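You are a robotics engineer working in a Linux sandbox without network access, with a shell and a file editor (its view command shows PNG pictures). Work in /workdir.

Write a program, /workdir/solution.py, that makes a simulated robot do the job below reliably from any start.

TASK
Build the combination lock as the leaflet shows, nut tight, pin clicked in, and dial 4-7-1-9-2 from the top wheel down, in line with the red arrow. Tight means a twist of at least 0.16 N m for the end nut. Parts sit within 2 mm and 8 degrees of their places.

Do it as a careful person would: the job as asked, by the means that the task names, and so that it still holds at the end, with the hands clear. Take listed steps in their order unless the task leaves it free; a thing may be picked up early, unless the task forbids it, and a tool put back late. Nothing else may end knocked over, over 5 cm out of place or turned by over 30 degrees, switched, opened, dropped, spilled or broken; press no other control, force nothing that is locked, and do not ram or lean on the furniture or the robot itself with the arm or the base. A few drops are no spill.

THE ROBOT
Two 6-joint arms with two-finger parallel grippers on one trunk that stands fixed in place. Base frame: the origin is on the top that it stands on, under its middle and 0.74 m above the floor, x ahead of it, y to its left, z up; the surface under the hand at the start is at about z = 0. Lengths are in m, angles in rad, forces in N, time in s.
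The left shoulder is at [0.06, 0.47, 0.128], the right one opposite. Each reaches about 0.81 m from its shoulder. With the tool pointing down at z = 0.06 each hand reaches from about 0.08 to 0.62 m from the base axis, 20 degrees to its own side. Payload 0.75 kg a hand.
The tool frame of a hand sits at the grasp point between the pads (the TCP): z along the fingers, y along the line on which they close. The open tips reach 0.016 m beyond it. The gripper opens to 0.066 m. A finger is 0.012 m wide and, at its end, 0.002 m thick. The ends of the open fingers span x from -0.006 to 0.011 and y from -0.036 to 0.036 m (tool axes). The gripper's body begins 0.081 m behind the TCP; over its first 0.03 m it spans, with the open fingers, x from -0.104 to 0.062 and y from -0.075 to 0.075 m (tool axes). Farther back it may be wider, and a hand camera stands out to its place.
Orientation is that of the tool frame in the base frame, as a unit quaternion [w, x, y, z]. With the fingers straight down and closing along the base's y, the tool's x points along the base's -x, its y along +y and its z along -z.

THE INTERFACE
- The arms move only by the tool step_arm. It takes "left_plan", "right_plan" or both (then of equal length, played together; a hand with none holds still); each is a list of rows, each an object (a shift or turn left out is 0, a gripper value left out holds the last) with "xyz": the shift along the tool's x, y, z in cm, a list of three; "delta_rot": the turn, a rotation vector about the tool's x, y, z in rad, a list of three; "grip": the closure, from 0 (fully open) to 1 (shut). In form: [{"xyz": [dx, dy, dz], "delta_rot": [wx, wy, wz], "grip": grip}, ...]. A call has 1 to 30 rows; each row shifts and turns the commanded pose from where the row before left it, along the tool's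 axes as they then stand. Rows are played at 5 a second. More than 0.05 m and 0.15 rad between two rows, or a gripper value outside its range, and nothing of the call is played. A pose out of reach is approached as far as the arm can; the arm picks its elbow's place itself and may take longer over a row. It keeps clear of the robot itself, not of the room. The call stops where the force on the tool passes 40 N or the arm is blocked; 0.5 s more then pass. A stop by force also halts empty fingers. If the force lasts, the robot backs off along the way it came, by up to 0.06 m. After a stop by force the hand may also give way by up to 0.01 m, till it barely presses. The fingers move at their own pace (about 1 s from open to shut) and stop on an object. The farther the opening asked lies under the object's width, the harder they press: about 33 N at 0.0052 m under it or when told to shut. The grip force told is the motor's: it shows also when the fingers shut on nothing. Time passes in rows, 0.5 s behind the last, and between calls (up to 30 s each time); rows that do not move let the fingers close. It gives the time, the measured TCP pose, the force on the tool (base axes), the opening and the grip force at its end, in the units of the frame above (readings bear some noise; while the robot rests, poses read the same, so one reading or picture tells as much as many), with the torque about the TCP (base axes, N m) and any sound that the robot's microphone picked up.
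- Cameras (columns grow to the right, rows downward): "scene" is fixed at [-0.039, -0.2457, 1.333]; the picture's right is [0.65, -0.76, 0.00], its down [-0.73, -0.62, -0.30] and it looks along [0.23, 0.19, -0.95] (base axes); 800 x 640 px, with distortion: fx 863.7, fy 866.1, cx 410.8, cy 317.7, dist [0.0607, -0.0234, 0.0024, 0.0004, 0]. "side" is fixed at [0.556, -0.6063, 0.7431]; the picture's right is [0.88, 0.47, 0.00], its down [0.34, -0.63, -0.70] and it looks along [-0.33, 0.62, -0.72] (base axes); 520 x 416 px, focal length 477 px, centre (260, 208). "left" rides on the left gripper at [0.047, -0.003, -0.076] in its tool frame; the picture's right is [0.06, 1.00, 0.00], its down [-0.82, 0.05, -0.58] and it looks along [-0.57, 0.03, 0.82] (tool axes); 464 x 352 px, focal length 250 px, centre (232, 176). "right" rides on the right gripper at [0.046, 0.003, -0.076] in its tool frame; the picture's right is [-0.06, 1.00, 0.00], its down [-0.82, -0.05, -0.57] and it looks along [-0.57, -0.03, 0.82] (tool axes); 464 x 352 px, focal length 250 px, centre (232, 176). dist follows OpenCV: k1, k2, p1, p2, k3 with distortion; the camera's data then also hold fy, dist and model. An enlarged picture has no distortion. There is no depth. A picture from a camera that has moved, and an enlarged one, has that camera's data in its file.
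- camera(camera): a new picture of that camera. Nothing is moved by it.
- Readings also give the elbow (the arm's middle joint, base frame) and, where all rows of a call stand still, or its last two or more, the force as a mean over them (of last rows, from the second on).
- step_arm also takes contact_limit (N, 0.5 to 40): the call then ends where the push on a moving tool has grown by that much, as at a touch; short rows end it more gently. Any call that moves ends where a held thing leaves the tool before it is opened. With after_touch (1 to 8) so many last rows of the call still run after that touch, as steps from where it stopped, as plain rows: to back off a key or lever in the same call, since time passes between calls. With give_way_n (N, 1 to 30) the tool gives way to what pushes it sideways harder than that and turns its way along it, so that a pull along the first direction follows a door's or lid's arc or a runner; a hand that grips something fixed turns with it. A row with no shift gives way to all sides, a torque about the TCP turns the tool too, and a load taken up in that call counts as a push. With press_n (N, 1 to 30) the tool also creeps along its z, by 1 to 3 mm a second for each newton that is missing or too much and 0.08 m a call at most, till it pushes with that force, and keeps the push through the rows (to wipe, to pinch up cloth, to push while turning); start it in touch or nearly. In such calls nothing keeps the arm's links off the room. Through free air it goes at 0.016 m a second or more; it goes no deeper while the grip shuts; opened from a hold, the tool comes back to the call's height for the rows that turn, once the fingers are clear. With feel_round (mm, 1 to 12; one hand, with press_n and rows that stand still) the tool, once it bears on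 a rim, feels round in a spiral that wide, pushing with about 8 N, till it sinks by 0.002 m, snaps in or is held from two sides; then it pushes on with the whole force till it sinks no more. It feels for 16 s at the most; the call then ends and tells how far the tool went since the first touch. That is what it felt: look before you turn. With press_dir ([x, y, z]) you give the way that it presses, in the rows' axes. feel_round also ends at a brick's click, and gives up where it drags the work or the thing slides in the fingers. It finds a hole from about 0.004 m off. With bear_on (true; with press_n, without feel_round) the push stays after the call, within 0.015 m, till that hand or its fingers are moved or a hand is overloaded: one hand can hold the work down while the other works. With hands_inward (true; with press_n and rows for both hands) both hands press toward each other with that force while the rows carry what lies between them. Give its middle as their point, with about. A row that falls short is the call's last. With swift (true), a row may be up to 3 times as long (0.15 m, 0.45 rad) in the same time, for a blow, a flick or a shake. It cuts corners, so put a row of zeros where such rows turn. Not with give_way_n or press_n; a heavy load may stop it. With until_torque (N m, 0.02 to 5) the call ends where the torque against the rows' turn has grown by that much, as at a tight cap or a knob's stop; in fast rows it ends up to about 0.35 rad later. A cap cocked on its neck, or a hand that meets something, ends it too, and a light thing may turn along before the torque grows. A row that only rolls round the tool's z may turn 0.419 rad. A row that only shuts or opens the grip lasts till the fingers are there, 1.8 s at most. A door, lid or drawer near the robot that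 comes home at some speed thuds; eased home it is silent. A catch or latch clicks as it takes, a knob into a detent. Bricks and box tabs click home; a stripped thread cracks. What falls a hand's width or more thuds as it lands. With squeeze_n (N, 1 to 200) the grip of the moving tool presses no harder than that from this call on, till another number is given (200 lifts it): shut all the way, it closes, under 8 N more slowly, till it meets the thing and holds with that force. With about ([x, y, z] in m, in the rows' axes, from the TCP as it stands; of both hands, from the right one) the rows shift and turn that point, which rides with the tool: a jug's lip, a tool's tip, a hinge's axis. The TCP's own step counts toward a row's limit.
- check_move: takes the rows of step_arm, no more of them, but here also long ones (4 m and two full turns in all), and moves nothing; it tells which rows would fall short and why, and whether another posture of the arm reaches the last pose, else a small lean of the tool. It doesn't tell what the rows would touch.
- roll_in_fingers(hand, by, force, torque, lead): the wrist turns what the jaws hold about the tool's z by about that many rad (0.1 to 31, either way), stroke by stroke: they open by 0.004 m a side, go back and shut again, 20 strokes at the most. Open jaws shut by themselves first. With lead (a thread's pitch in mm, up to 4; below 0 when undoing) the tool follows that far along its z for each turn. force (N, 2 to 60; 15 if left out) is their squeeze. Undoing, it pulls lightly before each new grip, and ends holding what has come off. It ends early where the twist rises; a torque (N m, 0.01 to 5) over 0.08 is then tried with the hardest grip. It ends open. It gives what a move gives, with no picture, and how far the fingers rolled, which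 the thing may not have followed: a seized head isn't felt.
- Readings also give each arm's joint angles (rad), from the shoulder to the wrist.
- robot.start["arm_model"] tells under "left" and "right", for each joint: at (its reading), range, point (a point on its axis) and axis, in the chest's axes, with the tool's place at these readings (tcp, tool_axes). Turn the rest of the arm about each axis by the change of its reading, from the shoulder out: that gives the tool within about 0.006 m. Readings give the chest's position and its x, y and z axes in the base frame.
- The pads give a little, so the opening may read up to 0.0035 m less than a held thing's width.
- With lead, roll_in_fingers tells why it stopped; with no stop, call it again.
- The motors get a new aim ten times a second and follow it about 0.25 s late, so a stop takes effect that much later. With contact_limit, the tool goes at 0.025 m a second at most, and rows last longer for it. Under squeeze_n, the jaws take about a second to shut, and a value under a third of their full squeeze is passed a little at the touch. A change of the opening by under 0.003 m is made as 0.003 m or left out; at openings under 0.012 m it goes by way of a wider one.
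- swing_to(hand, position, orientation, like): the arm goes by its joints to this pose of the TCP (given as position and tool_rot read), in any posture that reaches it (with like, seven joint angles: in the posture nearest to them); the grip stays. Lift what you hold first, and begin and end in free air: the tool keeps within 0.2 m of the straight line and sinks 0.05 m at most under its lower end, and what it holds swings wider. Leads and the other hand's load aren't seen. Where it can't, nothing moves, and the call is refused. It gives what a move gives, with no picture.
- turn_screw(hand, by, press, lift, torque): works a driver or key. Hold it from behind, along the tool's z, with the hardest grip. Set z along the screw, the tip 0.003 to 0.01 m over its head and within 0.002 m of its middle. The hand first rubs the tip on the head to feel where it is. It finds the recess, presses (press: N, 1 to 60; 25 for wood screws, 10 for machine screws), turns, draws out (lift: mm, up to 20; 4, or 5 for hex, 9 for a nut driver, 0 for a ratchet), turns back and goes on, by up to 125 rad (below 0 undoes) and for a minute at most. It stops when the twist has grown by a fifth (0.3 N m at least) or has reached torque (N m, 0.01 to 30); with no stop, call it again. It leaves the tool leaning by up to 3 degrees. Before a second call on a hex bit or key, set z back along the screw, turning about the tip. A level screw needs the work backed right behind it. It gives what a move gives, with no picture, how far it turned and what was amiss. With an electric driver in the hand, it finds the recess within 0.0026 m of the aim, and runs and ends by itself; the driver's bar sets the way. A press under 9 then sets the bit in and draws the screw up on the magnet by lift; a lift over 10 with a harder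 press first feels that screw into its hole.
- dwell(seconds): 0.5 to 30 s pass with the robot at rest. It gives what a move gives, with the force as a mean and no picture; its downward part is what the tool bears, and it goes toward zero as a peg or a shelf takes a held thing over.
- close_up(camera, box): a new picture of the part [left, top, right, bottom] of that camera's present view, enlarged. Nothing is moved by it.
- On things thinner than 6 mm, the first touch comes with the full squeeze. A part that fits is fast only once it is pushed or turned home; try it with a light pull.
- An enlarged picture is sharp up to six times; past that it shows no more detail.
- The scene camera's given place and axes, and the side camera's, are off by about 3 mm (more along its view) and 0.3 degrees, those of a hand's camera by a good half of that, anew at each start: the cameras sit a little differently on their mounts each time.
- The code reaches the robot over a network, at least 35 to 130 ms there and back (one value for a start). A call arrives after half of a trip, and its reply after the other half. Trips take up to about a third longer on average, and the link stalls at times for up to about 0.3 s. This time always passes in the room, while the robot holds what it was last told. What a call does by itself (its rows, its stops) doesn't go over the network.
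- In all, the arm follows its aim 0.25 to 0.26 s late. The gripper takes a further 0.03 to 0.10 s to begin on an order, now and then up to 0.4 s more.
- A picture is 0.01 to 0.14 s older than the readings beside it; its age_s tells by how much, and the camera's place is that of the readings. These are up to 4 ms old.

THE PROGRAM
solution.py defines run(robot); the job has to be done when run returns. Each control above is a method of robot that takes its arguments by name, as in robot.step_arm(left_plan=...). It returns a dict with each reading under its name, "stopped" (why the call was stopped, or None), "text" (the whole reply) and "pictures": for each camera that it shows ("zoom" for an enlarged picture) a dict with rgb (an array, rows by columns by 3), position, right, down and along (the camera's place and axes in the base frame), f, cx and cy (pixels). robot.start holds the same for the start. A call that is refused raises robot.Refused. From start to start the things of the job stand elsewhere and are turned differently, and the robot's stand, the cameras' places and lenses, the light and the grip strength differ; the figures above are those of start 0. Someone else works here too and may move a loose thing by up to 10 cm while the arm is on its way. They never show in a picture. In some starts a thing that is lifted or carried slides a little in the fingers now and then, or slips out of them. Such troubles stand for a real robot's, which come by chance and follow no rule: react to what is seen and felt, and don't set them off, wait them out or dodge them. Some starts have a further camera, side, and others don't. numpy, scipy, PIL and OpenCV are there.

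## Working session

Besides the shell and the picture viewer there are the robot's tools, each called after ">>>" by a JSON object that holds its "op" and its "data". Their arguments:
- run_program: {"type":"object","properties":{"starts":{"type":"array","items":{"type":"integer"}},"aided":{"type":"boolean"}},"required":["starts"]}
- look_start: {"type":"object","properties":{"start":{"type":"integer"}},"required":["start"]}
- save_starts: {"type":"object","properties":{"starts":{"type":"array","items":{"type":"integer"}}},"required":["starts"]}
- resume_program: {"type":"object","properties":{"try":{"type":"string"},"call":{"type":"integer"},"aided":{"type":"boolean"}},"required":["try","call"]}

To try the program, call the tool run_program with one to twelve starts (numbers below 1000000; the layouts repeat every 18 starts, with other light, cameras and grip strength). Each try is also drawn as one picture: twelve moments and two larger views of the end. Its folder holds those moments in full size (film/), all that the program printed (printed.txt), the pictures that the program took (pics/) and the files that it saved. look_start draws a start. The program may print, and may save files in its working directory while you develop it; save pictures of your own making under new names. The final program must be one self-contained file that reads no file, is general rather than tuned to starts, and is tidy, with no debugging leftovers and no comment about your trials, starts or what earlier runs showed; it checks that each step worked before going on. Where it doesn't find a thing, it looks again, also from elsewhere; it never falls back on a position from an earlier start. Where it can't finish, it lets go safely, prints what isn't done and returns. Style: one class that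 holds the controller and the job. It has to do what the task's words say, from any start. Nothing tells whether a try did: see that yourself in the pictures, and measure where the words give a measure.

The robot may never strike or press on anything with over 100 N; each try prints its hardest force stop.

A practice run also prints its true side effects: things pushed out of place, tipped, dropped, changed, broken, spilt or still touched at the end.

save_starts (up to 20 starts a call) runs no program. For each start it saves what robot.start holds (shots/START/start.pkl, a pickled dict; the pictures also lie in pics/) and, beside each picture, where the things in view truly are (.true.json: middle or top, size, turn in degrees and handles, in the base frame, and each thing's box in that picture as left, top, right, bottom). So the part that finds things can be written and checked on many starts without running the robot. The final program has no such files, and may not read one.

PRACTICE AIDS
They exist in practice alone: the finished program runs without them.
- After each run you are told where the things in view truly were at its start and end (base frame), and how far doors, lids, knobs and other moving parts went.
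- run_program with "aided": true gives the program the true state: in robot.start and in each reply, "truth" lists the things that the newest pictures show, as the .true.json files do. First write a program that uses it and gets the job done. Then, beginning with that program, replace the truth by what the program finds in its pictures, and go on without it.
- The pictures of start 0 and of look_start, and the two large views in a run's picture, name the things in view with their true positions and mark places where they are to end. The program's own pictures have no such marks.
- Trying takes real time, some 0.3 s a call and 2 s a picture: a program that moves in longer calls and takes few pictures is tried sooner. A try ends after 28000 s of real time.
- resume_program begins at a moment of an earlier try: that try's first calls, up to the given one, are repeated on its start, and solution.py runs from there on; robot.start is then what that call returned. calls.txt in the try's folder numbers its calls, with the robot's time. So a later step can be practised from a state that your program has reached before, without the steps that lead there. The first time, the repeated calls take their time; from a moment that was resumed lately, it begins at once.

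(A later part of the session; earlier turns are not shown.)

```bash
cd /workdir; for s in 3; do grep -n "read_dial ->\|turn_wheel \|DONE" runs/021_start$s/log.txt | cut -c1-200 | tail -32; done; awk '/ turn_wheel /{n++} n==1' runs/021_start3/log.txt | cut -c1-190 | head -40
```

```text
1324: 815.0 c708   read_dial -> [np.float64(-2.617993877991494), np.float64(-1.2915436464758 [-150.  -74. -134.  -18.  -12.] true [-150.0, -73.0, -134.0, -18.0, -12.0] sup 0.90/85 0.91/85 0.71/154 d13
1325: 815.0 c708   turn_wheel right 0 2.6180
1355: 844.3 c732   read_dial -> [np.float64(-2.617993877991494), np.float64(-1.2915436464758 [-150.  -74. -134.  -18.  -12.] true [-150.0, -73.0, -134.0, -18.0, -12.0] sup 0.93/84 0.93/85 0.73/154 d13
1356: 844.3 c732   turn_wheel right 0 2.6180
1385: 873.1 c755   read_dial -> [np.float64(-2.617993877991494), np.float64(-1.2915436464758 [-150.  -74. -134.  -18.  -12.] true [-150.0, -73.0, -134.0, -18.0, -12.0] sup 0.91/86 0.86/86 0.70/154 d14
1386: 873.1 c755   turn_wheel right 0 2.6180
1415: 901.9 c778   read_dial -> [np.float64(-2.617993877991494), np.float64(-1.2915436464758 [-150.  -74. -134.  -18.  -12.] true [-150.0, -73.0, -134.0, -18.0, -12.0] sup 0.92/85 0.93/86 0.76/154 d14
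1416: 901.9 c778   turn_wheel right 0 2.6180
1447: 932.5 c803   read_dial -> [np.float64(-2.617993877991494), np.float64(-1.2915436464758 [-150.  -74. -134.  -18.  -12.] true [-150.0, -74.0, -135.0, -18.0, -12.0] sup 0.91/86 0.89/86 0.74/153 d14
1448: 932.5 c803   turn_wheel right 0 2.6180
1477: 961.1 c826   read_dial -> [np.float64(-2.617993877991494), np.float64(-1.2915436464758 [-150.  -74. -134.  -18.  -12.] true [-150.0, -74.0, -135.0, -18.0, -12.0] sup 0.91/87 0.92/87 0.77/154 d15
1478: 961.1 c826   turn_wheel right 0 2.6180
1508: 990.8 c850   read_dial -> [np.float64(-2.617993877991494), np.float64(-1.2915436464758 [-150.  -74. -134.  -18.  -12.] true [-150.0, -74.0, -135.0, -19.0, -12.0] sup 0.89/86 0.89/86 0.74/154 d15
1509: 990.8 c850   turn_wheel right 0 2.6180
1539:1020.6 c874   read_dial -> [np.float64(-2.617993877991494), np.float64(-1.2915436464758 [-150.  -74. -134.  -18.  -12.] true [-150.0, -74.0, -135.0, -18.0, -12.0] sup 0.88/86 0.88/86 0.81/155 d15
1540:1020.6 c874   turn_wheel right 0 2.6180
1571:1051.0 c899   read_dial -> [np.float64(-2.617993877991494), np.float64(-1.2915436464758 [-150.  -74. -134.  -17.  -12.] true [-150.0, -74.0, -135.0, -19.0, -12.0] sup 0.88/86 0.85/86 0.78/154 d16
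1572:1051.0 c899   turn_wheel right 0 2.6180
1602:1080.8 c923   read_dial -> [np.float64(-2.617993877991494), np.float64(-1.2915436464758 [-150.  -74. -134.  -17.  -12.] true [-150.0, -74.0, -135.0, -18.0, -12.0] sup 0.88/86 0.88/86 0.76/154 d16
1603:1080.8 c923   turn_wheel right 0 2.6180
1636:1113.2 c950   read_dial -> [np.float64(-2.617993877991494), np.float64(-1.2915436464758 [-150.  -74. -134.  -17.  -12.] true [-150.0, -74.0, -135.0, -19.0, -12.0] sup 0.88/86 0.89/86 0.79/154 d16
1637:1113.2 c950   turn_wheel right 0 2.6180
1667:1143.1 c974   read_dial -> [np.float64(-2.617993877991494), np.float64(-1.2915436464758 [-150.  -74. -134.  -17.  -12.] true [-150.0, -74.0, -135.0, -18.0, -12.0] sup 0.88/87 0.88/87 0.78/154 d16
1668:1143.1 c974   turn_wheel right 0 2.6180
1699:1173.4 c999   read_dial -> [np.float64(-2.617993877991494), np.float64(-1.2915436464758 [-150.  -74. -134.  -17.  -12.] true [-150.0, -74.0, -135.0, -19.0, -12.0] sup 0.88/86 0.88/86 0.81/155 d17
1700:1173.4 c999   turn_wheel right 0 2.6180
1730:1203.6 c1023   read_dial -> [np.float64(-2.617993877991494), np.float64(-1.2915436464758 [-150.  -74. -134.  -17.  -12.] true [-150.0, -74.0, -135.0, -18.0, -12.0] sup 0.88/86 0.88/86 0.78/154 d1
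1731:1203.6 c1023   turn_wheel right 0 2.6180
1761:1232.9 c1047   read_dial -> [np.float64(-2.617993877991494), np.float64(-1.2915436464758 [-150.  -74. -134.  -17.  -12.] true [-150.0, -74.0, -135.0, -18.0, -12.0] sup 0.87/86 0.86/86 0.75/155 d1
1762:1232.9 c1047   turn_wheel right 0 2.6180
1794:1264.2 c1073   read_dial -> [np.float64(-2.617993877991494), np.float64(-1.2915436464758 [-150.  -74. -134.  -17.  -12.] true [-150.0, -74.0, -135.0, -19.0, -12.0] sup 0.87/87 0.85/87 0.77/154 d1
1795:1264.2 c1073   turn_wheel right 0 2.6180
 699.3 c615   turn_wheel right 0 2.6180
 701.9 c617    travel -> True z 139.6 miss [ 0.7  0.1  3.9  0.3 -0.5 -0.3] sag [  0   2 -12   1   9  10] F [-5.3 -4.5 -1.6] gap 50.5
 703.6 c618    steer -> True z 142.7 miss [ 0.8 -0.2  0.8 -0.  -0.5 -0. ] sag [  0  -1 -10   0   4   8] F [-5.6 -6.8 -2.3] gap 50.5
 703.6 c620    roll_room -> [np.float64(-2.4999999999999996), np.float64(2.4999999999999 
 703.6 c620    surround right 45.5000 -1.3090
 705.2 c621     roll -> True -1.34 twist -1.320 torque -0.116 F [-2.  -1.8 -0.3] gap 50.5 [321.9 -124.9 142.9]
 705.2 c621     settle right [321.5 -126.1 61.0] 0.0015
 705.2 c621     settle -> True 
 705.2 c621     lower right [321.5 -126.1 61.0]
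 706.4 c622      steer -> True z 135.3 miss [-2.2 -1.7 -4.4 -0.6  0.4 -0.2] sag [ 0 -1 -3  3  1  9] F [2.3 2.6 2.1] gap 50.5
 707.6 c623      steer -> True z 122.6 miss [ 0.2 -0.8  0.7 -0.2 -0.3 -0.1] sag [ 0 -3 -2  2  1  9] F [0.4 0.3 2.6] gap 50.5
 708.8 c624      steer -> True z 109.4 miss [ 0.4 -0.3  1.2 -0.  -0.3 -0.3] sag [ 0 -4 -4  0  3  9] F [-0.7  0.1  3.6] gap 50.5
 710.0 c625      steer -> True z 97.9 miss [ 0.1 -0.3 -0.4 -0.3 -0.  -0.3] sag [ 0 -3 -4  0  3  9] F [-0.4  0.7  3.9] gap 50.5
 711.2 c626      steer -> True z 85.1 miss [-0.1 -0.4  0.8 -0.2 -0.1 -0.5] sag [ 0 -3 -5 -1  6  9] F [-0.1  0.2  1.8] gap 50.5
 712.4 c627      steer -> True z 74.2 miss [ 0.  -0.2 -1.1 -0.2 -0.   0.1] sag [ 0 -2 -3  0  4  8] F [1.1 0.  2.9] gap 50.5
 713.6 c628      steer -> True z 65.8 miss [-1.8 -2.  -3.6 -0.4  0.3  0.1] sag [0 0 0 0 3 8] F [-0.1  1.2  8. ] gap 50.5
 714.4 c629      steer -> True z 65.6 miss [-2.3 -2.2 -4.6 -0.5  0.5  0.1] sag [0 2 5 1 2 8] F [ 0.8 -0.4 11.2] gap 50.5
 714.4 c629     lower -> 0.0046 
 714.4 c629     settle right [321.5 -126.1 61.0] 0.0008 4
 715.2 c630      steer -> True z 65.8 miss [-0.5  0.4 -0.2  0.1 -0.1  0.1] sag [0 0 0 2 4 8] F [2.5 3.  3.3] gap 50.5
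 715.2 c630     settle -> True 
 715.2 c630    surround -> False 
 715.2 c630   read_dial right
 717.2 c631    steer -> True z 139.4 miss [ 1.4  3.4  4.1  0.3 -0.1  0.2] sag [  0   3 -16   2  11   8] F [ 0.7  0.6 -4.3] gap 50.5
 718.8 c632    steer -> True z 141.0 miss [-1.4 -0.8 -1.6  0.1  0.  -0.3] sag [ -1   1 -10   3   7   9] F [ 4.5  6.7 -0.4] gap 50.5
 725.1 c634    travel -> True z 161.0 miss [ 0.9 -0.  -0.9 -0.4  0.   0.6] sag [ -3   3 -12   3   7  -1] F [ 1.1 -1.1  3.4] gap 50.5
 725.1 c635    sight_lock -> [321.3 -126.0 0.4] sup 0.94/97 0.94/97 d125 res [ 0.52 -0.18 -0.6   0.24 -0.48  0.02] local [-0.24  0.19  0.41 -0.09  0.12 -0.01]
 728.1 c637    travel -> True z 163.6 miss [-0.6 -0.2 -3.6 -0.2  0.2 -0.4] sag [-2  7 -6  2  1  9] F [2.6 6.4 1.1] gap 50.5
 728.1 c638    sight_lock -> [321.6 -126.1 0.2] sup 0.94/85 0.91/85 d126 res [ 0.04 -0.06 -0.39  0.13 -0.11  0.14] local [ 0.06  0.16  0.19 -0.02  0.04 -0.07]
 728.1 c638   read_dial -> [np.float64(-2.617993877991494), np.float64(-1.2915436464758 [-150.  -74. -134.  -17.  -12.] true [-150.0, -73.0, -134.0, -18.0, -12.0] sup 0.94/85 0.91/85 0.74/15
```

```bash
cd /workdir && for s in 0 5 7 10 13; do echo == $s; grep "read_dial ->" runs/021_start$s/log.txt | sed 's/.*true/true/' | cut -c1-52 | uniq | head -8;  grep "surround ->" runs/021_start$s/log.txt | tail -20 | awk '{print $5}' | tr '\n' ' '; awk '/ turn_wheel /{n++} n>=1' runs/021_start$s/log.txt | grep -B1 "lower ->" | grep steer | awk '{print $7}' | tr '\n' ' '; echo; done; for s in 0 3 5 7 10 13; do echo == $s; grep "DONE" runs/021_start$s/log.txt | awk '{printf "%s:%s(%s) ", $1,$7,$10}'; echo; grep "!!\|retake\|empty_hands\|Trace\|check_move" runs/021_start$s/log.txt | cut -c1-170 | head -12; grep "real time" runs/021_start$s/log.txt; done
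```

```text
== 0
true [-60.0, 10.0, 141.0, 71.0, -90.0] sup 0.94/83 0
true [-60.0, 10.0, 141.0, 71.0, -90.0] sup 0.96/84 0
true [-60.0, 10.0, 141.0, 71.0, -90.0] sup 0.92/83 0
true [-60.0, 10.0, 141.0, 71.0, -90.0] sup 0.96/84 0
true [-60.0, 10.0, 141.0, 71.0, -90.0] sup 0.97/83 0
true [-60.0, 10.0, 140.0, 71.0, -90.0] sup 0.96/83 0
true [-60.0, 9.0, 140.0, 71.0, -90.0] sup 0.95/82 0.
true [-61.0, 9.0, 140.0, 71.0, -91.0] sup 0.94/84 0.
False False False False False False False False False False False False False False False False False False False False 67.2 65.3 65.6 65.2 65.2 65.5 66.7 65.2 65.3 65.5 65.3 65.1 65.8 65.0 65.1 65.2 65.0 65.2 65.0 65.1 
== 5
true [27.0, 158.0, -155.0, 67.0, 101.0] sup 0.91/81 
true [27.0, 158.0, -155.0, 67.0, 101.0] sup 0.91/80 
true [27.0, 158.0, -155.0, 67.0, 101.0] sup 0.86/81 
true [27.0, 157.0, -155.0, 67.0, 101.0] sup 0.87/81 
true [27.0, 157.0, -155.0, 67.0, 101.0] sup 0.83/81 
true [27.0, 157.0, -155.0, 67.0, 101.0] sup 0.87/80 
true [27.0, 157.0, -155.0, 67.0, 101.0] sup 0.89/81 
true [27.0, 157.0, -155.0, 67.0, 101.0] sup 0.84/80 
False False False False False False False False False False False False False False False False False False False False 65.5 65.6 65.5 65.5 65.8 65.7 65.6 65.6 65.7 65.7 65.6 65.9 65.7 66.3 65.7 65.6 65.6 65.5 65.8 65.8 
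== 7
true [-153.0, 50.0, -48.0, 1.0, -162.0] sup 0.95/84 
true [-153.0, 50.0, -48.0, 1.0, -162.0] sup 0.93/83 
true [-153.0, 50.0, -48.0, 1.0, -162.0] sup 0.92/82 
true [-153.0, 50.0, -48.0, 1.0, -162.0] sup 0.88/82 
true [-153.0, 50.0, -48.0, 1.0, -162.0] sup 0.94/82 
true [-153.0, 50.0, -48.0, 1.0, -162.0] sup 0.94/83 
true [-153.0, 50.0, -48.0, 1.0, -162.0] sup 0.93/82 
true [-153.0, 50.0, -48.0, 1.0, -162.0] sup 0.91/83 
False False False False False False False False False False False False False False False False False False False False 66.4 66.6 66.2 66.2 66.2 66.0 65.7 65.6 65.8 65.8 65.6 67.3 65.7 65.6 65.5 65.9 65.4 67.4 138.3 67.0 
== 10
true [19.0, -44.0, -1.0, 47.0, 98.0] sup 0.88/82 0.8
true [19.0, -44.0, -1.0, 47.0, 98.0] sup 0.90/82 0.9
true [19.0, -44.0, -1.0, 47.0, 98.0] sup 0.89/82 0.8
true [19.0, -44.0, -1.0, 47.0, 98.0] sup 0.88/82 0.8
true [19.0, -44.0, -1.0, 47.0, 98.0] sup 0.89/82 0.8
true [19.0, -44.0, -1.0, 47.0, 98.0] sup 0.88/82 0.9
true [19.0, -44.0, -1.0, 47.0, 98.0] sup 0.89/82 0.8
true [19.0, -44.0, -1.0, 47.0, 98.0] sup 0.88/82 0.8
False False False False False False False False False False False False False False False False False False False False 65.7 65.5 65.2 65.4 65.1 65.0 65.1 65.0 65.3 65.0 65.1 65.1 65.0 65.1 65.0 64.9 64.9 65.0 65.0 65.0 
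== 13
true [-90.0, -51.0, -175.0, -48.0, 88.0] sup 0.88/84
true [-90.0, -51.0, -174.0, -47.0, 88.0] sup 0.92/83
true [-90.0, -51.0, -174.0, -47.0, 88.0] sup 0.95/83
true [-90.0, -51.0, -174.0, -47.0, 88.0] sup 0.93/81
true [-90.0, -51.0, -174.0, -47.0, 88.0] sup 0.90/82
true [-90.0, -51.0, -174.0, -47.0, 88.0] sup 0.93/83
true [-90.0, -51.0, -174.0, -47.0, 88.0] sup 0.93/82
true [-90.0, -50.0, -174.0, -47.0, 88.0] sup 0.91/83
False False False False False False False False False False False False False False False False False False False False 66.6 66.5 66.7 66.6 66.7 66.5 66.3 66.5 66.2 66.1 66.1 66.1 66.1 65.8 65.9 65.9 66.0 65.8 66.0 65.9 
== 0
74.5:0(154) 108.0:1(222) 144.2:2(304) 177.0:3(370) 236.5:4(516) 274.4:5(598) 311.8:6(765) 351.3:7(866) 389.1:8(1003) 443.1:9(1164) 469.1:10(1223) 696.6:11(3022) 756.8:12(3560) 
 399.6 c380         !! step_arm {'stopped': 'stopped in row 4 (left hand): the held thing left the tool; the commanded pose is now the measured one', 'stopped in row 4 (l
 399.6 c380   empty_hands
 612.5 c551          !! step_arm {'stopped': 'stopped in row 18 (right hand): the held thing left the tool; the commanded pose is now the measured one', 'stopped in row 1
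 636.9 c577          !! step_arm {'stopped': 'stopped in row 1 (right hand): the held thing left the tool; the commanded pose is now the measured one', 'stopped in row 1 
 646.2 c587          !! step_arm {'stopped': 'stopped in row 3 (right hand): the torque grew by the amount asked; the commanded pose is now the measured one', 'stopped in
 682.1 c629          !! step_arm {'stopped': 'stopped in row 3 (right hand): the torque grew by the amount asked; the commanded pose is now the measured one', 'stopped in
 752.0 c704         !! step_arm {'heard': 'snap'}
1316.9 c1202  empty_hands
1325.7 c1206  real time 5203.864416360855
== 3
74.1:0(160) 108.7:1(229) 142.1:2(314) 180.6:3(397) 259.0:4(607) 287.9:5(674) 349.8:6(829) 377.4:7(901) 441.2:8(1063) 465.7:9(1140) 497.0:10(1209) 653.6:11(2316) 691.7:12(2659) 
 641.3 c554          !! step_arm {'stopped': 'stopped in row 28 (right hand): the torque grew by the amount asked; the commanded pose is now the measured one', 'stopped i
 686.9 c602         !! step_arm {'heard': 'snap'}
1280.8 c1089  empty_hands
1291.0 c1093  real time 4498.626387119293
== 5
82.5:0(158) 149.7:1(276) 195.3:2(372) 232.6:3(454) 275.1:4(560) 309.8:5(638) 352.9:6(776) 402.1:7(937) 443.9:8(1075) 483.8:9(1186) 518.7:10(1242) 678.8:11(2477) 736.3:12(2999) 
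 518.7 c455         check_move: left hand would fall short: row 23, 24 (row 23: the arm would meet the robot's body; short by 0.008 m and 0.0 rad; no clear posture reache
 518.7 c455   empty_hands
 524.9 c475         check_move: left hand would fall short: row 20, 21 (row 20: the arm would meet the robot's body; short by 0.038 m and 0.0 rad; another posture of the 
 524.9 c475   empty_hands
 524.9 c493         check_move: left hand would fall short: row 14, 15, 16 (row 14: the arm would meet the robot's body; short by 0.034 m and 0.0 rad; no clear posture re
 524.9 c493   empty_hands
 666.1 c583          !! step_arm {'stopped': 'stopped in row 3 (left hand): the torque grew by the amount asked; the commanded pose is now the measured one', 'stopped in 
 731.2 c645         !! step_arm {'heard': 'snap'}
1259.8 c1127  empty_hands
1269.0 c1131  real time 4578.109393119812
== 7
68.4:0(142) 101.3:1(210) 130.4:2(288) 183.9:3(389) 218.7:4(484) 259.4:5(579) 299.5:6(707) 331.5:7(783) 364.2:8(906) 396.6:9(1019) 428.0:10(1081) 538.3:11(2206) 585.5:12(2739) 
 526.0 c476          !! step_arm {'stopped': 'stopped in row 24 (left hand): the torque grew by the amount asked; the commanded pose is now the measured one', 'stopped in
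 580.9 c539         !! step_arm {'heard': 'snap'}
1086.0 c1030  empty_hands
1096.3 c1035  real time 4562.526196718216
== 10
93.8:0(197) 154.3:1(304) 198.9:2(411) 236.0:3(494) 302.2:4(700) 343.7:5(816) 384.5:6(971) 429.7:7(1076) 460.6:8(1165) 591.1:9(1476) 623.2:10(1543) 821.1:11(3101) 873.9:12(3587) 
  45.9 c045   empty_hands
 472.1 c441         !! step_arm {'right hand out of reach, approached as far as the arm can': "row 1 (row 1: the arm would meet the robot's body; short by 0.01 m and 0.01
 473.7 c443          !! step_arm {'right hand out of reach, approached as far as the arm can': "row 1 (row 1: the arm would meet the robot's body; short by 0.009 m and 0.
 474.9 c444   empty_hands
 492.3 c468         !! step_arm {'right hand out of reach, approached as far as the arm can': "row 1 (row 1: the arm would meet the robot's body; short by 0.009 m and 0.0
 493.9 c470          !! step_arm {'right hand out of reach, approached as far as the arm can': "row 1 (row 1: the arm would meet the robot's body; short by 0.005 m and 0.
 495.1 c471   empty_hands
 502.8 c492         check_move: right hand would fall short: row 16 (row 16: the arm would meet the robot's body; short by 0.006 m and 0.017 rad; no clear posture reaches
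 502.8 c493         check_move: right hand would fall short: row 20 (row 20: the arm would meet the robot's body; short by 0.009 m and 0.0 rad; no clear posture reaches t
 502.8 c494         check_move: right hand would fall short: row 25 (row 25: the arm would meet the robot's body; short by 0.008 m and 0.0 rad; no clear posture reaches t
 502.8 c495         check_move: right hand would fall short: row 25 (row 25: the arm would meet the robot's body; short by 0.008 m and 0.0 rad; no clear posture reaches t
 502.8 c496         check_move: right hand would fall short: row 25 (row 25: the arm would meet the robot's body; short by 0.008 m and 0.0 rad; no clear posture reaches t
1445.8 c1325  real time 5447.506611824036
== 13
87.9:0(184) 128.0:1(262) 165.3:2(352) 194.8:3(417) 235.8:4(552) 267.6:5(629) 354.0:6(940) 393.3:7(1024) 433.5:8(1220) 486.6:9(1330) 512.1:10(1395) 622.2:11(2406) 706.2:12(3376) 
 432.5 c415         !! step_arm {'stopped': 'stopped in row 3 (left hand): the held thing left the tool; the commanded pose is now the measured one', 'stopped in row 3 (l
 446.6 c422   empty_hands
 606.3 c553          !! step_arm {'stopped': 'stopped in row 28 (right hand): the torque grew by the amount asked; the commanded pose is now the measured one', 'stopped i
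 683.4 c634    retake right 68.6013
 701.3 c651         !! step_arm {'heard': 'snap'}
1288.2 c1132  empty_hands
1297.7 c1136  real time 5056.978428840637
```

```bash
cd /workdir && awk '/ screw_on /{n++} n>=1' runs/021_start0/log.txt | grep -v "steer\|settle\|lower\|surround\|sight_lock\|roll_room" | cut -c1-170 | sed 's/-> True//' | head -90
```

```text
 512.9 c495    screw_on right
 512.9 c495     enter right 5.5000
 517.2 c497      travel  z 147.3 miss [-1.3  0.9  0.1 -0.1 -0.4  0.2] sag [ 12 -13   8   2 -10   4] F [-10.  -12.8  -3.9] gap 28.5
 517.2 c497      pass_rim right 5.4978 115.0000 5.5000
 517.2 c499       sight_held  sup 0.76/104 d106 held [-0.65 -0.05 19.77] gap 28.5 axis [ 0.4 -0.5] yaw -93.9
 522.1 c506       sight_held  sup 0.85/104 d108 held [-1.89 -0.03 21.42] gap 28.3 axis [ 1.4 -0.5] yaw -93.9
 527.4 c511      pass_rim  
 527.4 c511     enter -> 5.4978 
 533.6 c514     roll  2.28 twist 2.511 torque 0.147 F [-5.8 -8.2 -6.6] gap 28.5 [364.4 -34.7 134.4]
 533.6 c514     let_go right 0.0000
 534.6 c515      grip -> None gap 42.4 z 134.4
 534.6 c515     run_nut right 14 0.3000
 538.0 c518       roll  -5.02 twist -2.494 torque -0.098 F [1.9 2.3 0. ] gap 42.4 [365.3 -33.9 134.7]
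 540.2 c520      grip -> None gap 28.6 z 121.9
 545.8 c521      roll  5.00 twist 2.479 torque 0.144 F [ 8.4 13.1  1. ] gap 28.6 [364.8 -32.9 121.1]
 546.8 c522      grip -> None gap 41.6 z 121.6
 550.0 c523       roll  -5.00 twist -2.497 torque -0.075 F [ 7.1 11.4  0.4] gap 41.6 [364.9 -33.3 121.2]
 553.7 c527      grip -> None gap 28.5 z 124.3
 557.7 c528      roll  5.00 twist 2.490 torque 0.159 F [-0.4 -2.2  0.5] gap 28.3 [365.9 -34.7 123.7]
 558.7 c529      grip -> None gap 42.2 z 123.6
 561.9 c530       roll  -5.01 twist -2.491 torque -0.063 F [-3.5 -5.6 -2. ] gap 42.2 [365.3 -34.5 123.7]
 563.7 c532      grip -> None gap 28.5 z 120.7
 570.3 c533      roll  5.00 twist 2.484 torque 0.155 F [-2.  -3.9  0.3] gap 28.5 [366.1 -33.6 120.6]
 571.2 c534      grip -> None gap 42.4 z 121.3
 571.2 c534     run_nut  
 571.2 c534     run_nut right 18 0.1000
 574.6 c537       roll  -5.00 twist -2.495 torque -0.067 F [4.5 6.3 1.7] gap 42.4 [367.1 -33.2 122.6]
 579.0 c542      grip -> None gap 28.6 z 121.8
 591.4 c544      roll  5.00 twist 2.493 torque 0.165 F [ 9.6 12.8  3.3] gap 28.6 [365.9 -34.5 120.7]
 592.4 c545      grip -> None gap 41.6 z 120.9
 595.6 c546       roll  -5.01 twist -2.488 torque -0.068 F [ 6.5 10.5  1.8] gap 41.6 [364.8 -33.8 120.2]
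 598.4 c549      grip -> None gap 28.5 z 123.3
 612.5 c551          !! step_arm {'stopped': 'stopped in row 18 (right hand): the held thing left the tool; the commanded pose is now the measured one', 'stopped in row 1
 612.5 c551      roll -> False 5.00 twist 2.246 torque -0.027 F [-1.  -0.7 -1.2] gap 0.0 [360.5 -25.3 124.9]
 613.9 c552      grip -> None gap 41.9 z 124.7
 613.9 c552     run_nut -> False 
 613.9 c552     sight_mounted right
 613.9 c553     sight_mounted -> 103.8657 sup 0.93/102 0.90/102 0.91/108 0.42/108 0.31/108 d111 TRUE hub@42/-88.0 wheel@44/-100.0 hub@53/92.0 wheel@55/-61.0 hub@64/-88.0 
 613.9 c553     tighten right
 616.3 c554       roll  -2.76 twist -0.504 torque -0.520 F [-14.7 -18.2   3. ] gap 40.6 [353.1 -32.4 127.1]
 627.2 c566      roll  0.04 twist -0.479 torque 0.119 F [ -8.6 -10.7  -3.3] gap 41.9 [366.3 -33.7 131.3]
 628.0 c567      roll  0.04 twist -0.432 torque 0.121 F [1.9 3.2 1.7] gap 41.9 [367.0 -32.5 131.9]
 628.8 c568      roll  0.04 twist -0.396 torque 0.150 F [1.5 1.1 0.9] gap 41.9 [367.1 -32.2 131.1]
 629.5 c569      roll  0.04 twist -0.358 torque 0.092 F [0.  0.6 0.7] gap 41.9 [367.3 -32.0 131.1]
 630.3 c570      roll  0.04 twist -0.318 torque 0.131 F [4.5 7.6 2.9] gap 41.9 [367.1 -32.1 129.7]
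 631.1 c571      roll  0.04 twist -0.279 torque 0.130 F [5.7 8.3 1.6] gap 41.9 [367.1 -32.1 129.6]
 631.9 c572      roll  0.04 twist -0.238 torque 0.081 F [5.4 7.1 3. ] gap 41.9 [367.0 -32.2 129.5]
 633.1 c573      grip -> None gap 28.5 z 129.4
 633.9 c574      roll  0.04 twist -0.202 torque 0.140 F [6.2 9.  3.1] gap 28.5 [367.1 -32.5 129.3]
 634.7 c575      roll  0.04 twist -0.163 torque 0.139 F [4.5 5.9 1. ] gap 28.5 [367.1 -32.6 129.3]
 635.6 c576      roll  0.04 twist -0.135 torque 0.218 F [-2.8 -5.4  0.2] gap 28.5 [367.0 -33.1 129.3]
 636.9 c577          !! step_arm {'stopped': 'stopped in row 1 (right hand): the held thing left the tool; the commanded pose is now the measured one', 'stopped in row 1 
 636.9 c577      roll -> False 0.04 twist -0.091 torque -0.002 F [-3.  -4.9 -1. ] gap 0.0 [367.3 -34.5 131.5]
 638.3 c578      grip -> None gap 42.6 z 131.4
 638.3 c578     tighten -> False 
 638.3 c578     run_nut right 18 0.1000
 640.5 c581       roll  -2.42 twist -2.499 torque -0.108 F [5.5 8.  2.9] gap 42.6 [368.0 -33.7 131.4]
 645.1 c586      grip -> None gap 28.5 z 121.0
 646.2 c587          !! step_arm {'stopped': 'stopped in row 3 (right hand): the torque grew by the amount asked; the commanded pose is now the measured one', 'stopped in
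 646.2 c587      roll -> False 5.00 twist -2.438 torque -0.379 F [-0.6 -0.3  0.2] gap 28.5 [366.5 -34.3 120.9]
 647.2 c588      grip -> None gap 41.4 z 120.9
 647.2 c588     run_nut -> False 
 647.2 c588     sight_mounted right
 647.2 c589     sight_mounted -> 104.2910 sup 0.94/91 0.92/92 0.96/107 0.41/107 0.26/107 d113 TRUE hub@42/-87.0 wheel@44/-100.0 hub@53/93.0 wheel@55/-62.0 hub@64/-87.0 wh
 647.2 c589     tighten right
 649.0 c590       roll  1.95 twist -0.518 torque 0.079 F [-1.6 -2.  -1.1] gap 41.4 [365.7 -34.5 120.2]
 651.5 c593      roll  0.04 twist -0.469 torque 0.120 F [3.8 5.1 0.1] gap 41.4 [366.2 -34.2 115.5]
 652.2 c594      roll  0.04 twist -0.431 torque 0.121 F [4.4 5.8 1.1] gap 41.4 [366.0 -34.7 116.3]
 653.0 c595      roll  0.04 twist -0.385 torque 0.090 F [4.6 6.  0.1] gap 41.4 [366.1 -34.7 116.3]
 653.8 c596      roll  0.04 twist -0.348 torque 0.078 F [-2.1 -4.7 -3.1] gap 41.4 [366.0 -34.9 116.3]
 654.9 c597      roll  0.04 twist -0.314 torque 0.108 F [-1.7 -3.2 -2.4] gap 41.4 [365.8 -35.2 116.3]
 655.9 c598      roll  0.04 twist -0.271 torque 0.080 F [ 0.  -0.6 -1.4] gap 41.4 [365.8 -34.9 118.4]
 656.7 c599      roll  0.04 twist -0.230 torque 0.101 F [ 1.6  1.7 -0.4] gap 41.4 [366.2 -34.4 118.4]
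 657.7 c600      grip -> None gap 32.5 z 118.4
 658.5 c601      roll  0.04 twist -0.197 torque 0.088 F [-4.5 -6.7 -0.6] gap 32.3 [366.0 -34.7 118.2]
 659.3 c602      roll  0.04 twist -0.159 torque 0.082 F [ 7.9 11.   4.3] gap 32.5 [366.8 -33.9 118.4]
 660.1 c603      roll  0.04 twist -0.127 torque 0.118 F [-3.7 -7.1  0.5] gap 32.5 [366.1 -34.6 118.2]
 661.0 c604      roll  0.04 twist -0.090 torque 0.089 F [-3.6 -6.5  0.5] gap 32.3 [366.1 -34.6 118.3]
 661.8 c605      roll  0.04 twist -0.056 torque 0.162 F [ 2.4  2.5 -0.1] gap 32.5 [366.3 -34.3 118.5]
 662.6 c606      roll  0.04 twist -0.020 torque 0.100 F [-1.5 -3.6  0.2] gap 32.5 [365.9 -34.9 118.5]
 663.4 c607      roll  0.04 twist 0.015 torque 0.139 F [5.2 6.6 2.1] gap 32.5 [366.6 -33.8 118.1]
 664.2 c608      roll  0.04 twist 0.053 torque 0.118 F [-5.4 -8.5  0. ] gap 32.5 [366.1 -35.0 118.3]
 665.0 c609      roll  0.04 twist 0.088 torque 0.132 F [ 6.8 10.   3.8] gap 32.5 [366.8 -34.0 118.0]
 665.8 c610      roll  0.04 twist 0.120 torque 0.088 F [ 1.9  3.6 -0.9] gap 32.5 [366.7 -34.2 118.0]
 666.6 c611      roll  0.04 twist 0.155 torque 0.131 F [5.5 5.9 1.4] gap 32.5 [366.7 -34.2 118.0]
 667.6 c612      roll  0.04 twist 0.189 torque 0.109 F [2.7 3.2 0. ] gap 32.5 [366.7 -34.2 118.0]
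 668.4 c613      roll  0.04 twist 0.221 torque 0.108 F [-0.7 -1.9  0.3] gap 32.5 [366.3 -34.3 118.0]
 669.2 c614      roll  0.04 twist 0.257 torque 0.148 F [-2.8 -3.8 -0.4] gap 32.5 [366.2 -34.4 118.0]
 670.0 c615      roll  0.04 twist 0.297 torque 0.138 F [5.1 5.5 3.7] gap 32.5 [366.7 -33.7 117.9]
 670.8 c616      roll  0.04 twist 0.327 torque 0.119 F [4.3 6.7 1.9] gap 32.5 [366.8 -33.8 117.9]
```

```bash
cd /workdir && for s in 0 3 5 7 10 13; do echo == $s; awk '/ screw_on /{n++} /DONE 11/{n=0} n>=1' runs/021_start$s/log.txt | python3 -c "
import sys,re
out=''
for l in sys.stdin:
    if ' tighten ' in l and '->' not in l: out+='\n  TIGHTEN '
    elif 'tighten ->' in l: out+=l.split()[-1]+'\n  '
    elif 'grip ->' in l:
        g=float(l.split()[6]);z=float(l.split()[8])
        if g<38: out+='[gap %.1f tips %.1f] '%(g,z-15.5)
    elif 'roll ->' in l:
        m=re.search(r'roll -> (\w+) (\S+) twist (\S+) torque (\S+)',l)
        a=float(m[2])
        if 0<a<.05: out+='%.2f '%float(m[4])
        elif a>0: out+='(%s %.1f to %.2f t%.2f) '%(m[1][0],a,float(m[3]),float(m[4]))
    elif 'sight_mounted ->' in l: out+='H'+l.split()[4][:5]+' '+(re.search(r'nut@\S+',l) or [''])[0]+' '
print(out)
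"; grep -o "right_grasp_force[^,]*\|left_grasp_force[^,]*" runs/021_start$s/calls.txt | sort | uniq -c | sort -rn | head -2; done; head -30 runs/021_start0/calls.txt | cut -c1-150 | tail -5
```

```text
== 0
(T 2.3 to 2.51 t0.15) [gap 28.6 tips 106.4] (T 5.0 to 2.48 t0.14) [gap 28.5 tips 108.8] (T 5.0 to 2.49 t0.16) [gap 28.5 tips 105.2] (T 5.0 to 2.48 t0.15) [gap 28.6 tips 106.3] (T 5.0 to 2.49 t0.17) [gap 28.5 tips 107.8] (F 5.0 to 2.25 t-0.03) H103.8 nut@105/34.0 
  TIGHTEN 0.12 0.12 0.15 0.09 0.13 0.13 0.08 [gap 28.5 tips 113.9] 0.14 0.14 0.22 -0.00 False
  [gap 28.5 tips 105.5] (F 5.0 to -2.44 t-0.38) H104.2 nut@105/35.0 
  TIGHTEN (T 1.9 to -0.52 t0.08) 0.12 0.12 0.09 0.08 0.11 0.08 0.10 [gap 32.5 tips 102.9] 0.09 0.08 0.12 0.09 0.16 0.10 0.14 0.12 0.13 0.09 0.13 0.11 0.11 0.15 0.14 0.12 0.10 0.14 0.12 0.11 0.12 False
  [gap 28.5 tips 105.9] (F 5.0 to -2.42 t-0.36) H104.4 nut@105/35.0 
  TIGHTEN (T 1.9 to -0.51 t0.12) 0.09 0.15 0.12 0.09 0.06 0.12 0.15 [gap 28.3 tips 106.2] 0.18 0.46 0.45 True
  H104.1 nut@105/33.0 
== 3
(T 2.5 to 2.50 t0.18) [gap 28.5 tips 107.4] (T 5.0 to 2.49 t0.11) [gap 28.5 tips 107.0] (T 5.0 to 2.47 t0.16) [gap 28.5 tips 106.9] (T 5.0 to 2.48 t0.12) [gap 28.5 tips 107.3] (T 5.0 to 2.48 t0.15) [gap 28.9 tips 107.8] (F 5.0 to 0.16 t-0.08) H104.2 nut@105/-81.0 
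  TIGHTEN 0.10 0.11 0.07 0.12 0.06 0.14 0.09 [gap 28.1 tips 107.5] 0.19 0.35 0.37 True
  H104.2 nut@105/-86.0 
== 5
(T 1.1 to 1.00 t0.10) [gap 28.4 tips 107.5] (T 3.5 to 0.99 t0.11) [gap 28.4 tips 106.4] (T 3.5 to 0.99 t0.12) [gap 28.4 tips 105.7] (T 3.5 to 0.99 t0.13) [gap 28.7 tips 107.4] (T 3.5 to 0.98 t0.12) [gap 28.4 tips 107.2] (T 3.5 to 0.98 t0.15) [gap 28.7 tips 107.0] (T 3.5 to 0.99 t0.13) [gap 28.4 tips 106.6] (T 3.5 to 0.98 t0.36) [gap 28.4 tips 107.9] (F 3.5 to -2.44 t-0.17) H104.1 nut@105/7.0 
  TIGHTEN (T 2.0 to -0.51 t0.09) 0.09 0.07 0.10 0.07 0.07 0.11 0.11 [gap 28.4 tips 107.4] 0.11 0.32 0.41 True
  H104.0 nut@105/5.0 
== 7
(T 2.7 to 2.50 t0.12) [gap 28.3 tips 106.0] (T 5.0 to 2.50 t0.10) [gap 28.8 tips 106.6] (T 5.0 to 2.48 t0.12) [gap 28.3 tips 106.1] (T 5.0 to 2.49 t0.10) [gap 28.5 tips 108.1] (T 5.0 to 2.49 t0.07) [gap 28.8 tips 107.5] (F 5.0 to -0.24 t-0.04) H104.3 nut@105/130.0 
  TIGHTEN 0.04 0.09 0.11 0.12 0.05 0.07 0.07 [gap 28.8 tips 106.1] 0.23 0.36 0.37 True
  H104.3 nut@105/125.0 
== 10
(T 0.9 to 2.51 t0.10) [gap 28.6 tips 106.0] (T 5.0 to 2.49 t0.11) [gap 32.4 tips 102.7] (T 5.0 to 2.49 t0.12) [gap 28.3 tips 105.8] (T 5.0 to 2.49 t0.10) [gap 28.6 tips 107.7] (T 5.0 to 2.49 t0.09) [gap 28.9 tips 109.5] (T 5.0 to 2.49 t0.09) [gap 28.5 tips 106.0] (F 5.0 to 1.95 t-0.03) H104.3 nut@105/166.0 
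  TIGHTEN 0.09 0.08 0.06 0.09 0.09 0.06 0.08 [gap 0.0 tips 128.4] 0.07 0.10 0.09 0.06 0.12 0.11 0.10 0.07 0.10 0.10 0.08 0.08 0.10 0.07 0.09 0.07 0.12 0.05 0.11 0.12 0.10 False
  [gap 28.7 tips 110.1] (F 5.0 to -2.33 t-0.14) H104.1 nut@105/165.0 
  TIGHTEN (T 1.8 to -0.50 t0.08) 0.07 0.11 0.08 0.08 0.08 0.06 0.06 [gap 28.9 tips 108.6] 0.12 0.26 0.24 0.19 0.11 0.28 0.34 0.37 True
  H104.5 nut@105/163.0 
== 13
(T 2.3 to 2.50 t0.12) [gap 28.6 tips 108.8] (T 5.0 to 2.50 t0.16) [gap 28.4 tips 108.5] (T 5.0 to 2.47 t0.09) [gap 28.4 tips 108.5] (T 5.0 to 2.49 t0.12) [gap 28.6 tips 107.7] (T 5.0 to 2.49 t0.14) [gap 28.6 tips 106.5] (F 5.0 to 0.21 t-0.15) H104.2 nut@105/-158.0 
  TIGHTEN 0.09 0.06 0.08 0.07 0.09 0.07 0.08 [gap 28.9 tips 108.0] 0.35 0.38 True
  H104.1 nut@105/-161.0 
26 20.0 s close_up
27 20.1 s close_up
28 20.6 s check_move
29 25.6 s step_arm
30 25.7 s close_up
```

```bash
cd /workdir && awk '/ tighten right| tighten left/{n++} n==1' runs/021_start10/log.txt | head -24 | cut -c1-175; grep -B6 -m1 " tighten [lr]" runs/021_start10/log.txt | cut -c1-200; echo; awk '/ tighten right| tighten left/{n++} n==2' runs/021_start0/log.txt | head -14 | cut -c1-175
```

```text
 756.1 c703     tighten right
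 756.1 c703      surround right 107.0000 -0.5000
 758.3 c704       roll -> True -2.46 twist -0.505 torque -0.063 F [ 5.  10.5  1.8] gap 42.4 [312.7 13.5 119.6]
 759.4 c705       steer -> True z 125.4 miss [-0.8 -0.6 -2.9 -0.   0.9 -0.4] sag [  4 -24   3  -1  -7   3] F [ 5.2  6.4 -1.4] gap 42.4
 759.4 c705       settle right [313.9 13.4 122.5] 0.0015
 759.4 c705       settle -> True 
 759.4 c705       lower right [313.9 13.4 122.5]
 760.2 c706        steer -> True z 124.3 miss [ 0.3 -0.4 -1.8  0.2  0.9 -0.4] sag [  4 -21   0   0  -4   3] F [ 9.  14.3  2.4] gap 42.4
 761.0 c707        steer -> True z 127.4 miss [ 2.5 -1.6 -4.9 -0.4  0.  -0.4] sag [  1 -19   4   0  -6   3] F [-2.2 -3.  -1.3] gap 42.4
 761.0 c707       lower -> 0.0049 
 761.0 c707       settle right [313.9 13.4 122.5] 0.0008 4
 761.8 c708        steer -> True z 127.5 miss [-1.8 -1.4 -0.1 -0.6  0.8 -0.2] sag [  4 -24   3  -2   0   3] F [ 7.6 12.7  0. ] gap 42.4
 762.6 c709        steer -> True z 131.0 miss [ 0.7 -0.9 -3.5 -0.9  0.8 -0.2] sag [  4 -24   2  -2   5   3] F [10.4 18.9  3.9] gap 42.4
 763.5 c710        steer -> True z 141.6 miss [  0.5   2.  -10.6  -0.3   0.8  -0.3] sag [  4 -11  -4  -1   5   3] F [ -8.3 -15.9  -4.8] gap 42.4
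 764.3 c711        steer -> True z 146.9 miss [ 0.6  1.5 -5.3 -0.3  0.8 -0.2] sag [  4   0 -17   0  10   3] F [ -7.8 -16.4  -5. ] gap 42.4
 764.3 c711       settle -> False 
 764.3 c711      surround -> False 
 765.1 c712      roll -> True 0.04 twist -0.470 torque 0.093 F [ -8.3 -16.6  -5.8] gap 42.4 [313.2 12.3 147.4]
 766.0 c713      roll -> True 0.04 twist -0.432 torque 0.078 F [ -7.4 -15.4  -3.1] gap 42.4 [313.2 12.4 147.0]
 766.8 c714      roll -> True 0.04 twist -0.392 torque 0.063 F [ -9.  -17.7  -5.7] gap 42.4 [313.8 13.5 147.3]
 767.6 c715      roll -> True 0.04 twist -0.352 torque 0.091 F [ -6.2 -12.   -3.8] gap 42.4 [312.9 13.9 147.6]
 768.4 c716      roll -> True 0.04 twist -0.312 torque 0.085 F [ 5.8 10.4  3.7] gap 42.4 [314.3 15.1 145.2]
 769.3 c717      roll -> True 0.04 twist -0.267 torque 0.062 F [ -6.1 -12.5  -5.6] gap 42.4 [313.7 13.9 143.8]
 770.1 c718      roll -> True 0.04 twist -0.235 torque 0.084 F [ -9.1 -17.1  -5.6] gap 42.4 [313.3 13.5 146.5]
 755.1 c701      roll -> False 5.00 twist 1.951 torque -0.030 F [ -6.8 -12.2  -6.2] gap 28.3 [312.4 13.6 121.0]
 756.1 c702      grip -> None gap 42.4 z 121.1
 756.1 c702     run_nut -> False 
 756.1 c702     sight_mounted right
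 756.1 c703      sight_lock -> [313.8 13.4 0.0] sup 0.92/99 0.92/99 d114 res [ 0.13 -0.02 -0.07 -0.21  0.25 -0.07] local [-0.17 -0.    0.03  0.01 -0.08  0.02]
 756.1 c703     sight_mounted -> 104.3330 sup 0.92/99 0.92/99 0.94/108 0.40/108 0.28/108 d115 TRUE hub@42/-91.0 wheel@44/179.0 hub@53/90.0 wheel@55/-10.0 hub@64/89.0 wheel@66/-125.0 hub@75/-91.0 wheel
 756.1 c703     tighten right

 647.2 c589     tighten right
 647.2 c589      surround right 107.0000 -0.5000
 649.0 c590       roll -> True 1.95 twist -0.518 torque 0.079 F [-1.6 -2.  -1.1] gap 41.4 [365.7 -34.5 120.2]
 649.7 c591       steer -> True z 119.3 miss [ 0.6  0.6  3.2  0.1 -0.7 -0.5] sag [ 0 -5  5  0  0  6] F [6.7 9.4 2.8] gap 41.4
 649.7 c591       settle right [366.3 -33.8 122.5] 0.0015
 649.7 c591       settle -> True 
 649.7 c591       lower right [366.3 -33.8 122.5]
 649.7 c591       lower -> -0.0032 
 649.7 c591       settle right [366.3 -33.8 122.5] 0.0008 4
 650.6 c592        steer -> True z 118.2 miss [ 0.2  0.2  1.1 -0.1 -0.5 -0.5] sag [ 0 -5  5  0  0 10] F [7.5 8.8 2.5] gap 41.4
 650.6 c592       settle -> True 
 650.6 c592      surround -> True 
 651.5 c593      roll -> True 0.04 twist -0.469 torque 0.120 F [3.8 5.1 0.1] gap 41.4 [366.2 -34.2 115.5]
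 652.2 c594      roll -> True 0.04 twist -0.431 torque 0.121 F [4.4 5.8 1.1] gap 41.4 [366.0 -34.7 116.3]
```

```bash
cd /workdir && awk '/ push_in /{n++} /DONE 12/{n=0} n>=1' runs/021_start13/log.txt | grep -v "settle\|sight_lock\|surround\|roll_room" | cut -c1-150 | sed 's/-> True//; s/  */ /g' | awk 'NR>14' | head -60
```

```text
 643.9 c596 steer z 187.8 miss [ 0.5 0.6 0.1 -0.1 -0.4 0.1] sag [-3 -4 2 -3 1 6] F [0.3 2.1 0. ] gap 16.5
 643.9 c596 lower right [319.8 -75.5 174.7] 0.0050
 645.1 c597 steer z 182.7 miss [ 0.5 0.5 0.1 -0.1 -0.4 0. ] sag [-3 -4 2 -3 0 6] F [4.3 6.4 3.1] gap 16.5
 646.3 c598 steer z 178.0 miss [ 0.2 0.2 -0.3 -0.1 -0.3 0.1] sag [-3 -4 1 -3 -1 6] F [3.5 7.8 3.2] gap 16.5
 647.4 c599 steer z 174.8 miss [ 0.1 -0. -0.1 -0.2 -0.4 0.1] sag [-3 -4 2 -3 -1 6] F [3.2 7.6 4. ] gap 16.5
 647.4 c599 lower -> 0.0001 
 647.4 c599 pass_rim 
 647.4 c599 enter -> 0.5236 
 647.4 c599 lower right [320.1 -75.8 136.3] 0.0060
 648.6 c600 steer z 169.3 miss [ 0.1 -0.1 -0.5 0. 0. -0. ] sag [-3 -4 3 -3 -3 6] F [3.8 6.4 2.8] gap 16.5
 649.8 c601 steer z 164.2 miss [ 0.1 0.2 -0.9 0. -0. -0.2] sag [-3 -4 4 -3 -4 6] F [3.3 7.7 4.2] gap 16.5
 651.1 c602 steer z 160.6 miss [-0.3 -0.6 -2.4 -0.2 0.2 -0.2] sag [-3 -3 7 -3 -5 6] F [0.4 2.2 8. ] gap 16.5
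 652.3 c603 steer z 156.2 miss [-0.5 -0.8 -1.6 -0.2 0.3 -0.3] sag [-3 -1 6 -3 -4 6] F [ 3.4 5.9 11.6] gap 16.5
 653.5 c604 steer z 155.6 miss [-1.5 -2.4 -5.4 -0.8 0.6 -0.3] sag [-3 3 8 -3 -1 6] F [ 2.2 4.1 14.5] gap 16.5
 653.5 c604 lower -> 0.0193 
 654.5 c605 steer z 155.6 miss [-1. -1.8 -4. -0.6 0.5 -0.3] sag [-3 3 6 -4 -1 6] F [-2.3 -1.4 6.3] gap 16.5
 655.6 c606 steer z 155.4 miss [-0.9 -1. -3.9 -0.5 0.5 -0.3] sag [-3 7 6 -3 1 6] F [-4.4 -3.3 8.4] gap 16.5
 656.6 c607 steer z 155.4 miss [-0.6 -1. -4. -0.2 0.3 -0.3] sag [-3 9 7 -3 -1 6] F [-4.3 -6.3 9. ] gap 16.5
 657.6 c608 steer z 155.0 miss [-0.8 -1.4 -3.6 -0.4 0.3 -0.3] sag [-3 11 11 -3 -2 6] F [ 2.5 3.9 15.6] gap 16.5
 658.7 c609 steer z 154.6 miss [-1.4 -1.5 -3.6 -0.3 0.5 -0.3] sag [-3 13 13 -3 -1 6] F [ 2.5 3.8 17.9] gap 16.5
 659.7 c610 steer z 154.6 miss [-1.2 -1.7 -4. -0.4 0.4 -0.3] sag [-3 15 17 -2 -2 6] F [ 2.7 3.4 18.4] gap 16.5
 660.8 c611 steer z 153.5 miss [-0.7 -0.5 -2.9 -0.2 0.4 -0.3] sag [-3 18 17 -2 -2 6] F [-1.7 -1.6 15.9] gap 16.5
 661.8 c612 steer z 152.3 miss [-0.9 -1.9 -2.8 -0.4 0.4 -0.3] sag [-3 21 18 -3 0 6] F [ 1.7 2.4 17.5] gap 16.5
 662.8 c613 steer z 149.4 miss [-0.3 -0.8 -1.1 -0.1 0.2 -0.3] sag [-3 21 20 -2 0 6] F [ 1.4 2.1 17.5] gap 16.5
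 663.8 c614 steer z 148.5 miss [-0.8 -0.8 -3.1 -0.3 0.5 -0.4] sag [-3 21 20 -3 0 6] F [ 3.6 6. 18.3] gap 16.5
 664.9 c615 steer z 144.2 miss [ 0.3 0.2 0.3 0.1 0. -0.4] sag [-3 20 20 -2 2 6] F [ 1. 3.2 15.1] gap 16.5
 665.9 c616 steer z 138.6 miss [ 0.2 0.1 1.5 0.4 -0.1 -0.3] sag [-3 17 22 -2 -1 6] F [ 1.9 4.2 15.6] gap 16.5
 666.9 c617 steer z 137.2 miss [ 0.1 0.2 -2.6 -0.1 0.3 -0.4] sag [-3 21 21 -2 -1 6] F [ 4.6 8.2 13.8] gap 16.5
 667.9 c618 steer z 130.8 miss [ 0.4 0.4 2.5 0.4 -0.1 -0.5] sag [-3 18 21 -2 -1 6] F [-2.4 -1.9 13.8] gap 16.5
 669.0 c619 steer z 130.6 miss [-0.1 -0.2 -3.9 -0.2 0.4 -0.5] sag [-3 23 20 -2 -2 6] F [ 3.8 6.1 13.6] gap 16.5
 670.0 c620 steer z 130.6 miss [-0.2 -0.7 -4. -0.3 0.3 -0.5] sag [-3 26 20 -2 -1 6] F [-4.6 -6.3 18.9] gap 16.5
 671.0 c621 steer z 130.5 miss [-0.4 -0.7 -3.9 -0.2 0.4 -0.5] sag [-3 29 20 -3 -3 6] F [-5.1 -8.2 20.3] gap 16.5
 672.1 c622 steer z 130.5 miss [-0.4 -0.7 -4. -0.2 0.4 -0.5] sag [-3 32 22 -3 -5 6] F [-1.1 0.5 24.3] gap 16.5
 673.1 c623 steer z 130.5 miss [-0.4 -0.8 -4. -0.1 0.3 -0.5] sag [-3 35 25 -3 -7 6] F [-8.1 -8.6 22.6] gap 16.5
 674.1 c624 steer z 130.6 miss [-0.4 -0.7 -4.1 -0.1 0.3 -0.5] sag [ -3 37 29 -3 -10 6] F [-0.3 1.1 28.9] gap 16.5
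 675.1 c625 steer z 130.6 miss [-0.8 -0.9 -4. -0.2 0.4 -0.5] sag [ -3 40 32 -3 -12 6] F [-0.8 1. 32. ] gap 16.5
 676.2 c626 steer z 130.6 miss [-0.8 -1.1 -3.9 -0.3 0.3 -0.5] sag [ -3 42 34 -3 -13 6] F [-0.3 0. 32.4] gap 16.5
 677.2 c627 steer z 130.6 miss [-0.8 -1.2 -4. -0.3 0.3 -0.7] sag [ -3 44 36 -3 -14 6] F [ 2. 4.3 38.7] gap 16.5
 678.0 c628 steer z 130.6 miss [-0.5 -0.8 -0.1 -0.3 0.3 -0.4] sag [-3 22 21 -3 -5 9] F [ 2.5 4.3 16.4] gap 16.5
 678.9 c629 steer z 130.8 miss [-0.3 -0.6 -0.1 -0.3 0.2 -0.4] sag [-3 11 14 -4 -3 8] F [0.2 1.5 9.5] gap 16.5
 679.7 c630 steer z 130.8 miss [-0.3 -0.6 0. -0.3 0.2 -0.5] sag [-3 -1 6 -4 -2 6] F [-1.9 0.1 2.9] gap 16.5
 681.3 c631 grip -> None gap 50.2 z 131.0
 682.5 c632 steer z 153.1 miss [ 0.2 1.4 6. 0.7 -0.4 -0.4] sag [-3 -5 3 -4 -2 6] F [-0.1 0.2 -4.3] gap 50.5
 683.4 c633 steer z 155.9 miss [-0.1 0.6 3.2 0.5 -0.4 -0.4] sag [-3 -9 3 -3 -3 6] F [-0.2 1.1 -3.8] gap 50.5
 683.4 c633 push_in -> False 
 683.4 c633 sight_mounted right
 683.4 c634 sight_mounted -> 68.6013 sup 0.00/106 0.00/106 0.00/106 0.00/106 0.00/106 0.00/104 0.00/99 0.00/94 d121 TRUE hub@42/-90.0 wheel@44/-72.
 683.4 c634 retake right 68.6013
 685.3 c635 steer z 157.7 miss [-1.1 0.1 -1.5 -0.5 0.3 -0.3] sag [-2 -4 1 -3 0 8] F [6. 7.2 1.9] gap 50.5
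 686.8 c637 travel z 143.2 miss [-1.6 0.9 0.3 0.1 -0. -0.2] sag [ 1 -6 2 -1 0 10] F [-0.3 1.9 3.5] gap 50.5
 688.5 c638 steer z 141.6 miss [ 1.3 1.3 1.9 0.5 -0.2 0.2] sag [ 0 -5 0 -1 -1 10] F [-6.1 -8.3 -2.7] gap 50.5
 689.3 c639 roll -0.03 twist -0.020 torque -0.082 F [-5.5 -7.4 -1.3] gap 50.5 [317.3 -76.8 141.6]
 690.1 c640 steer z 141.7 miss [ 0.9 0.5 -0.1 0.4 -0.1 0.1] sag [ 0 -5 0 -2 -4 11] F [-2.1 -3. -1.8] gap 50.5
 690.1 c640 lower right [318.9 -76.3 138.1]
 691.0 c641 steer z 138.2 miss [-0.9 -0.9 -0.1 -0.1 0.4 0.1] sag [ 0 -5 -1 -2 -2 11] F [4. 7.3 1.5] gap 50.5
 691.0 c641 lower -> 0.0001 
 691.8 c642 steer z 138.0 miss [-0.7 -0.5 0.2 -0. 0.5 0.1] sag [ 0 -5 -1 -1 1 11] F [3.5 4.4 0.2] gap 50.5
 692.6 c643 steer z 138.0 miss [-0.2 -0.7 0. -0.1 0.2 0.1] sag [ 0 -5 -1 -1 3 11] F [2.8 5.2 0.6] gap 50.5
 694.0 c644 grip -> None gap 16.5 z 138.0
 694.0 c644 push_in right
```

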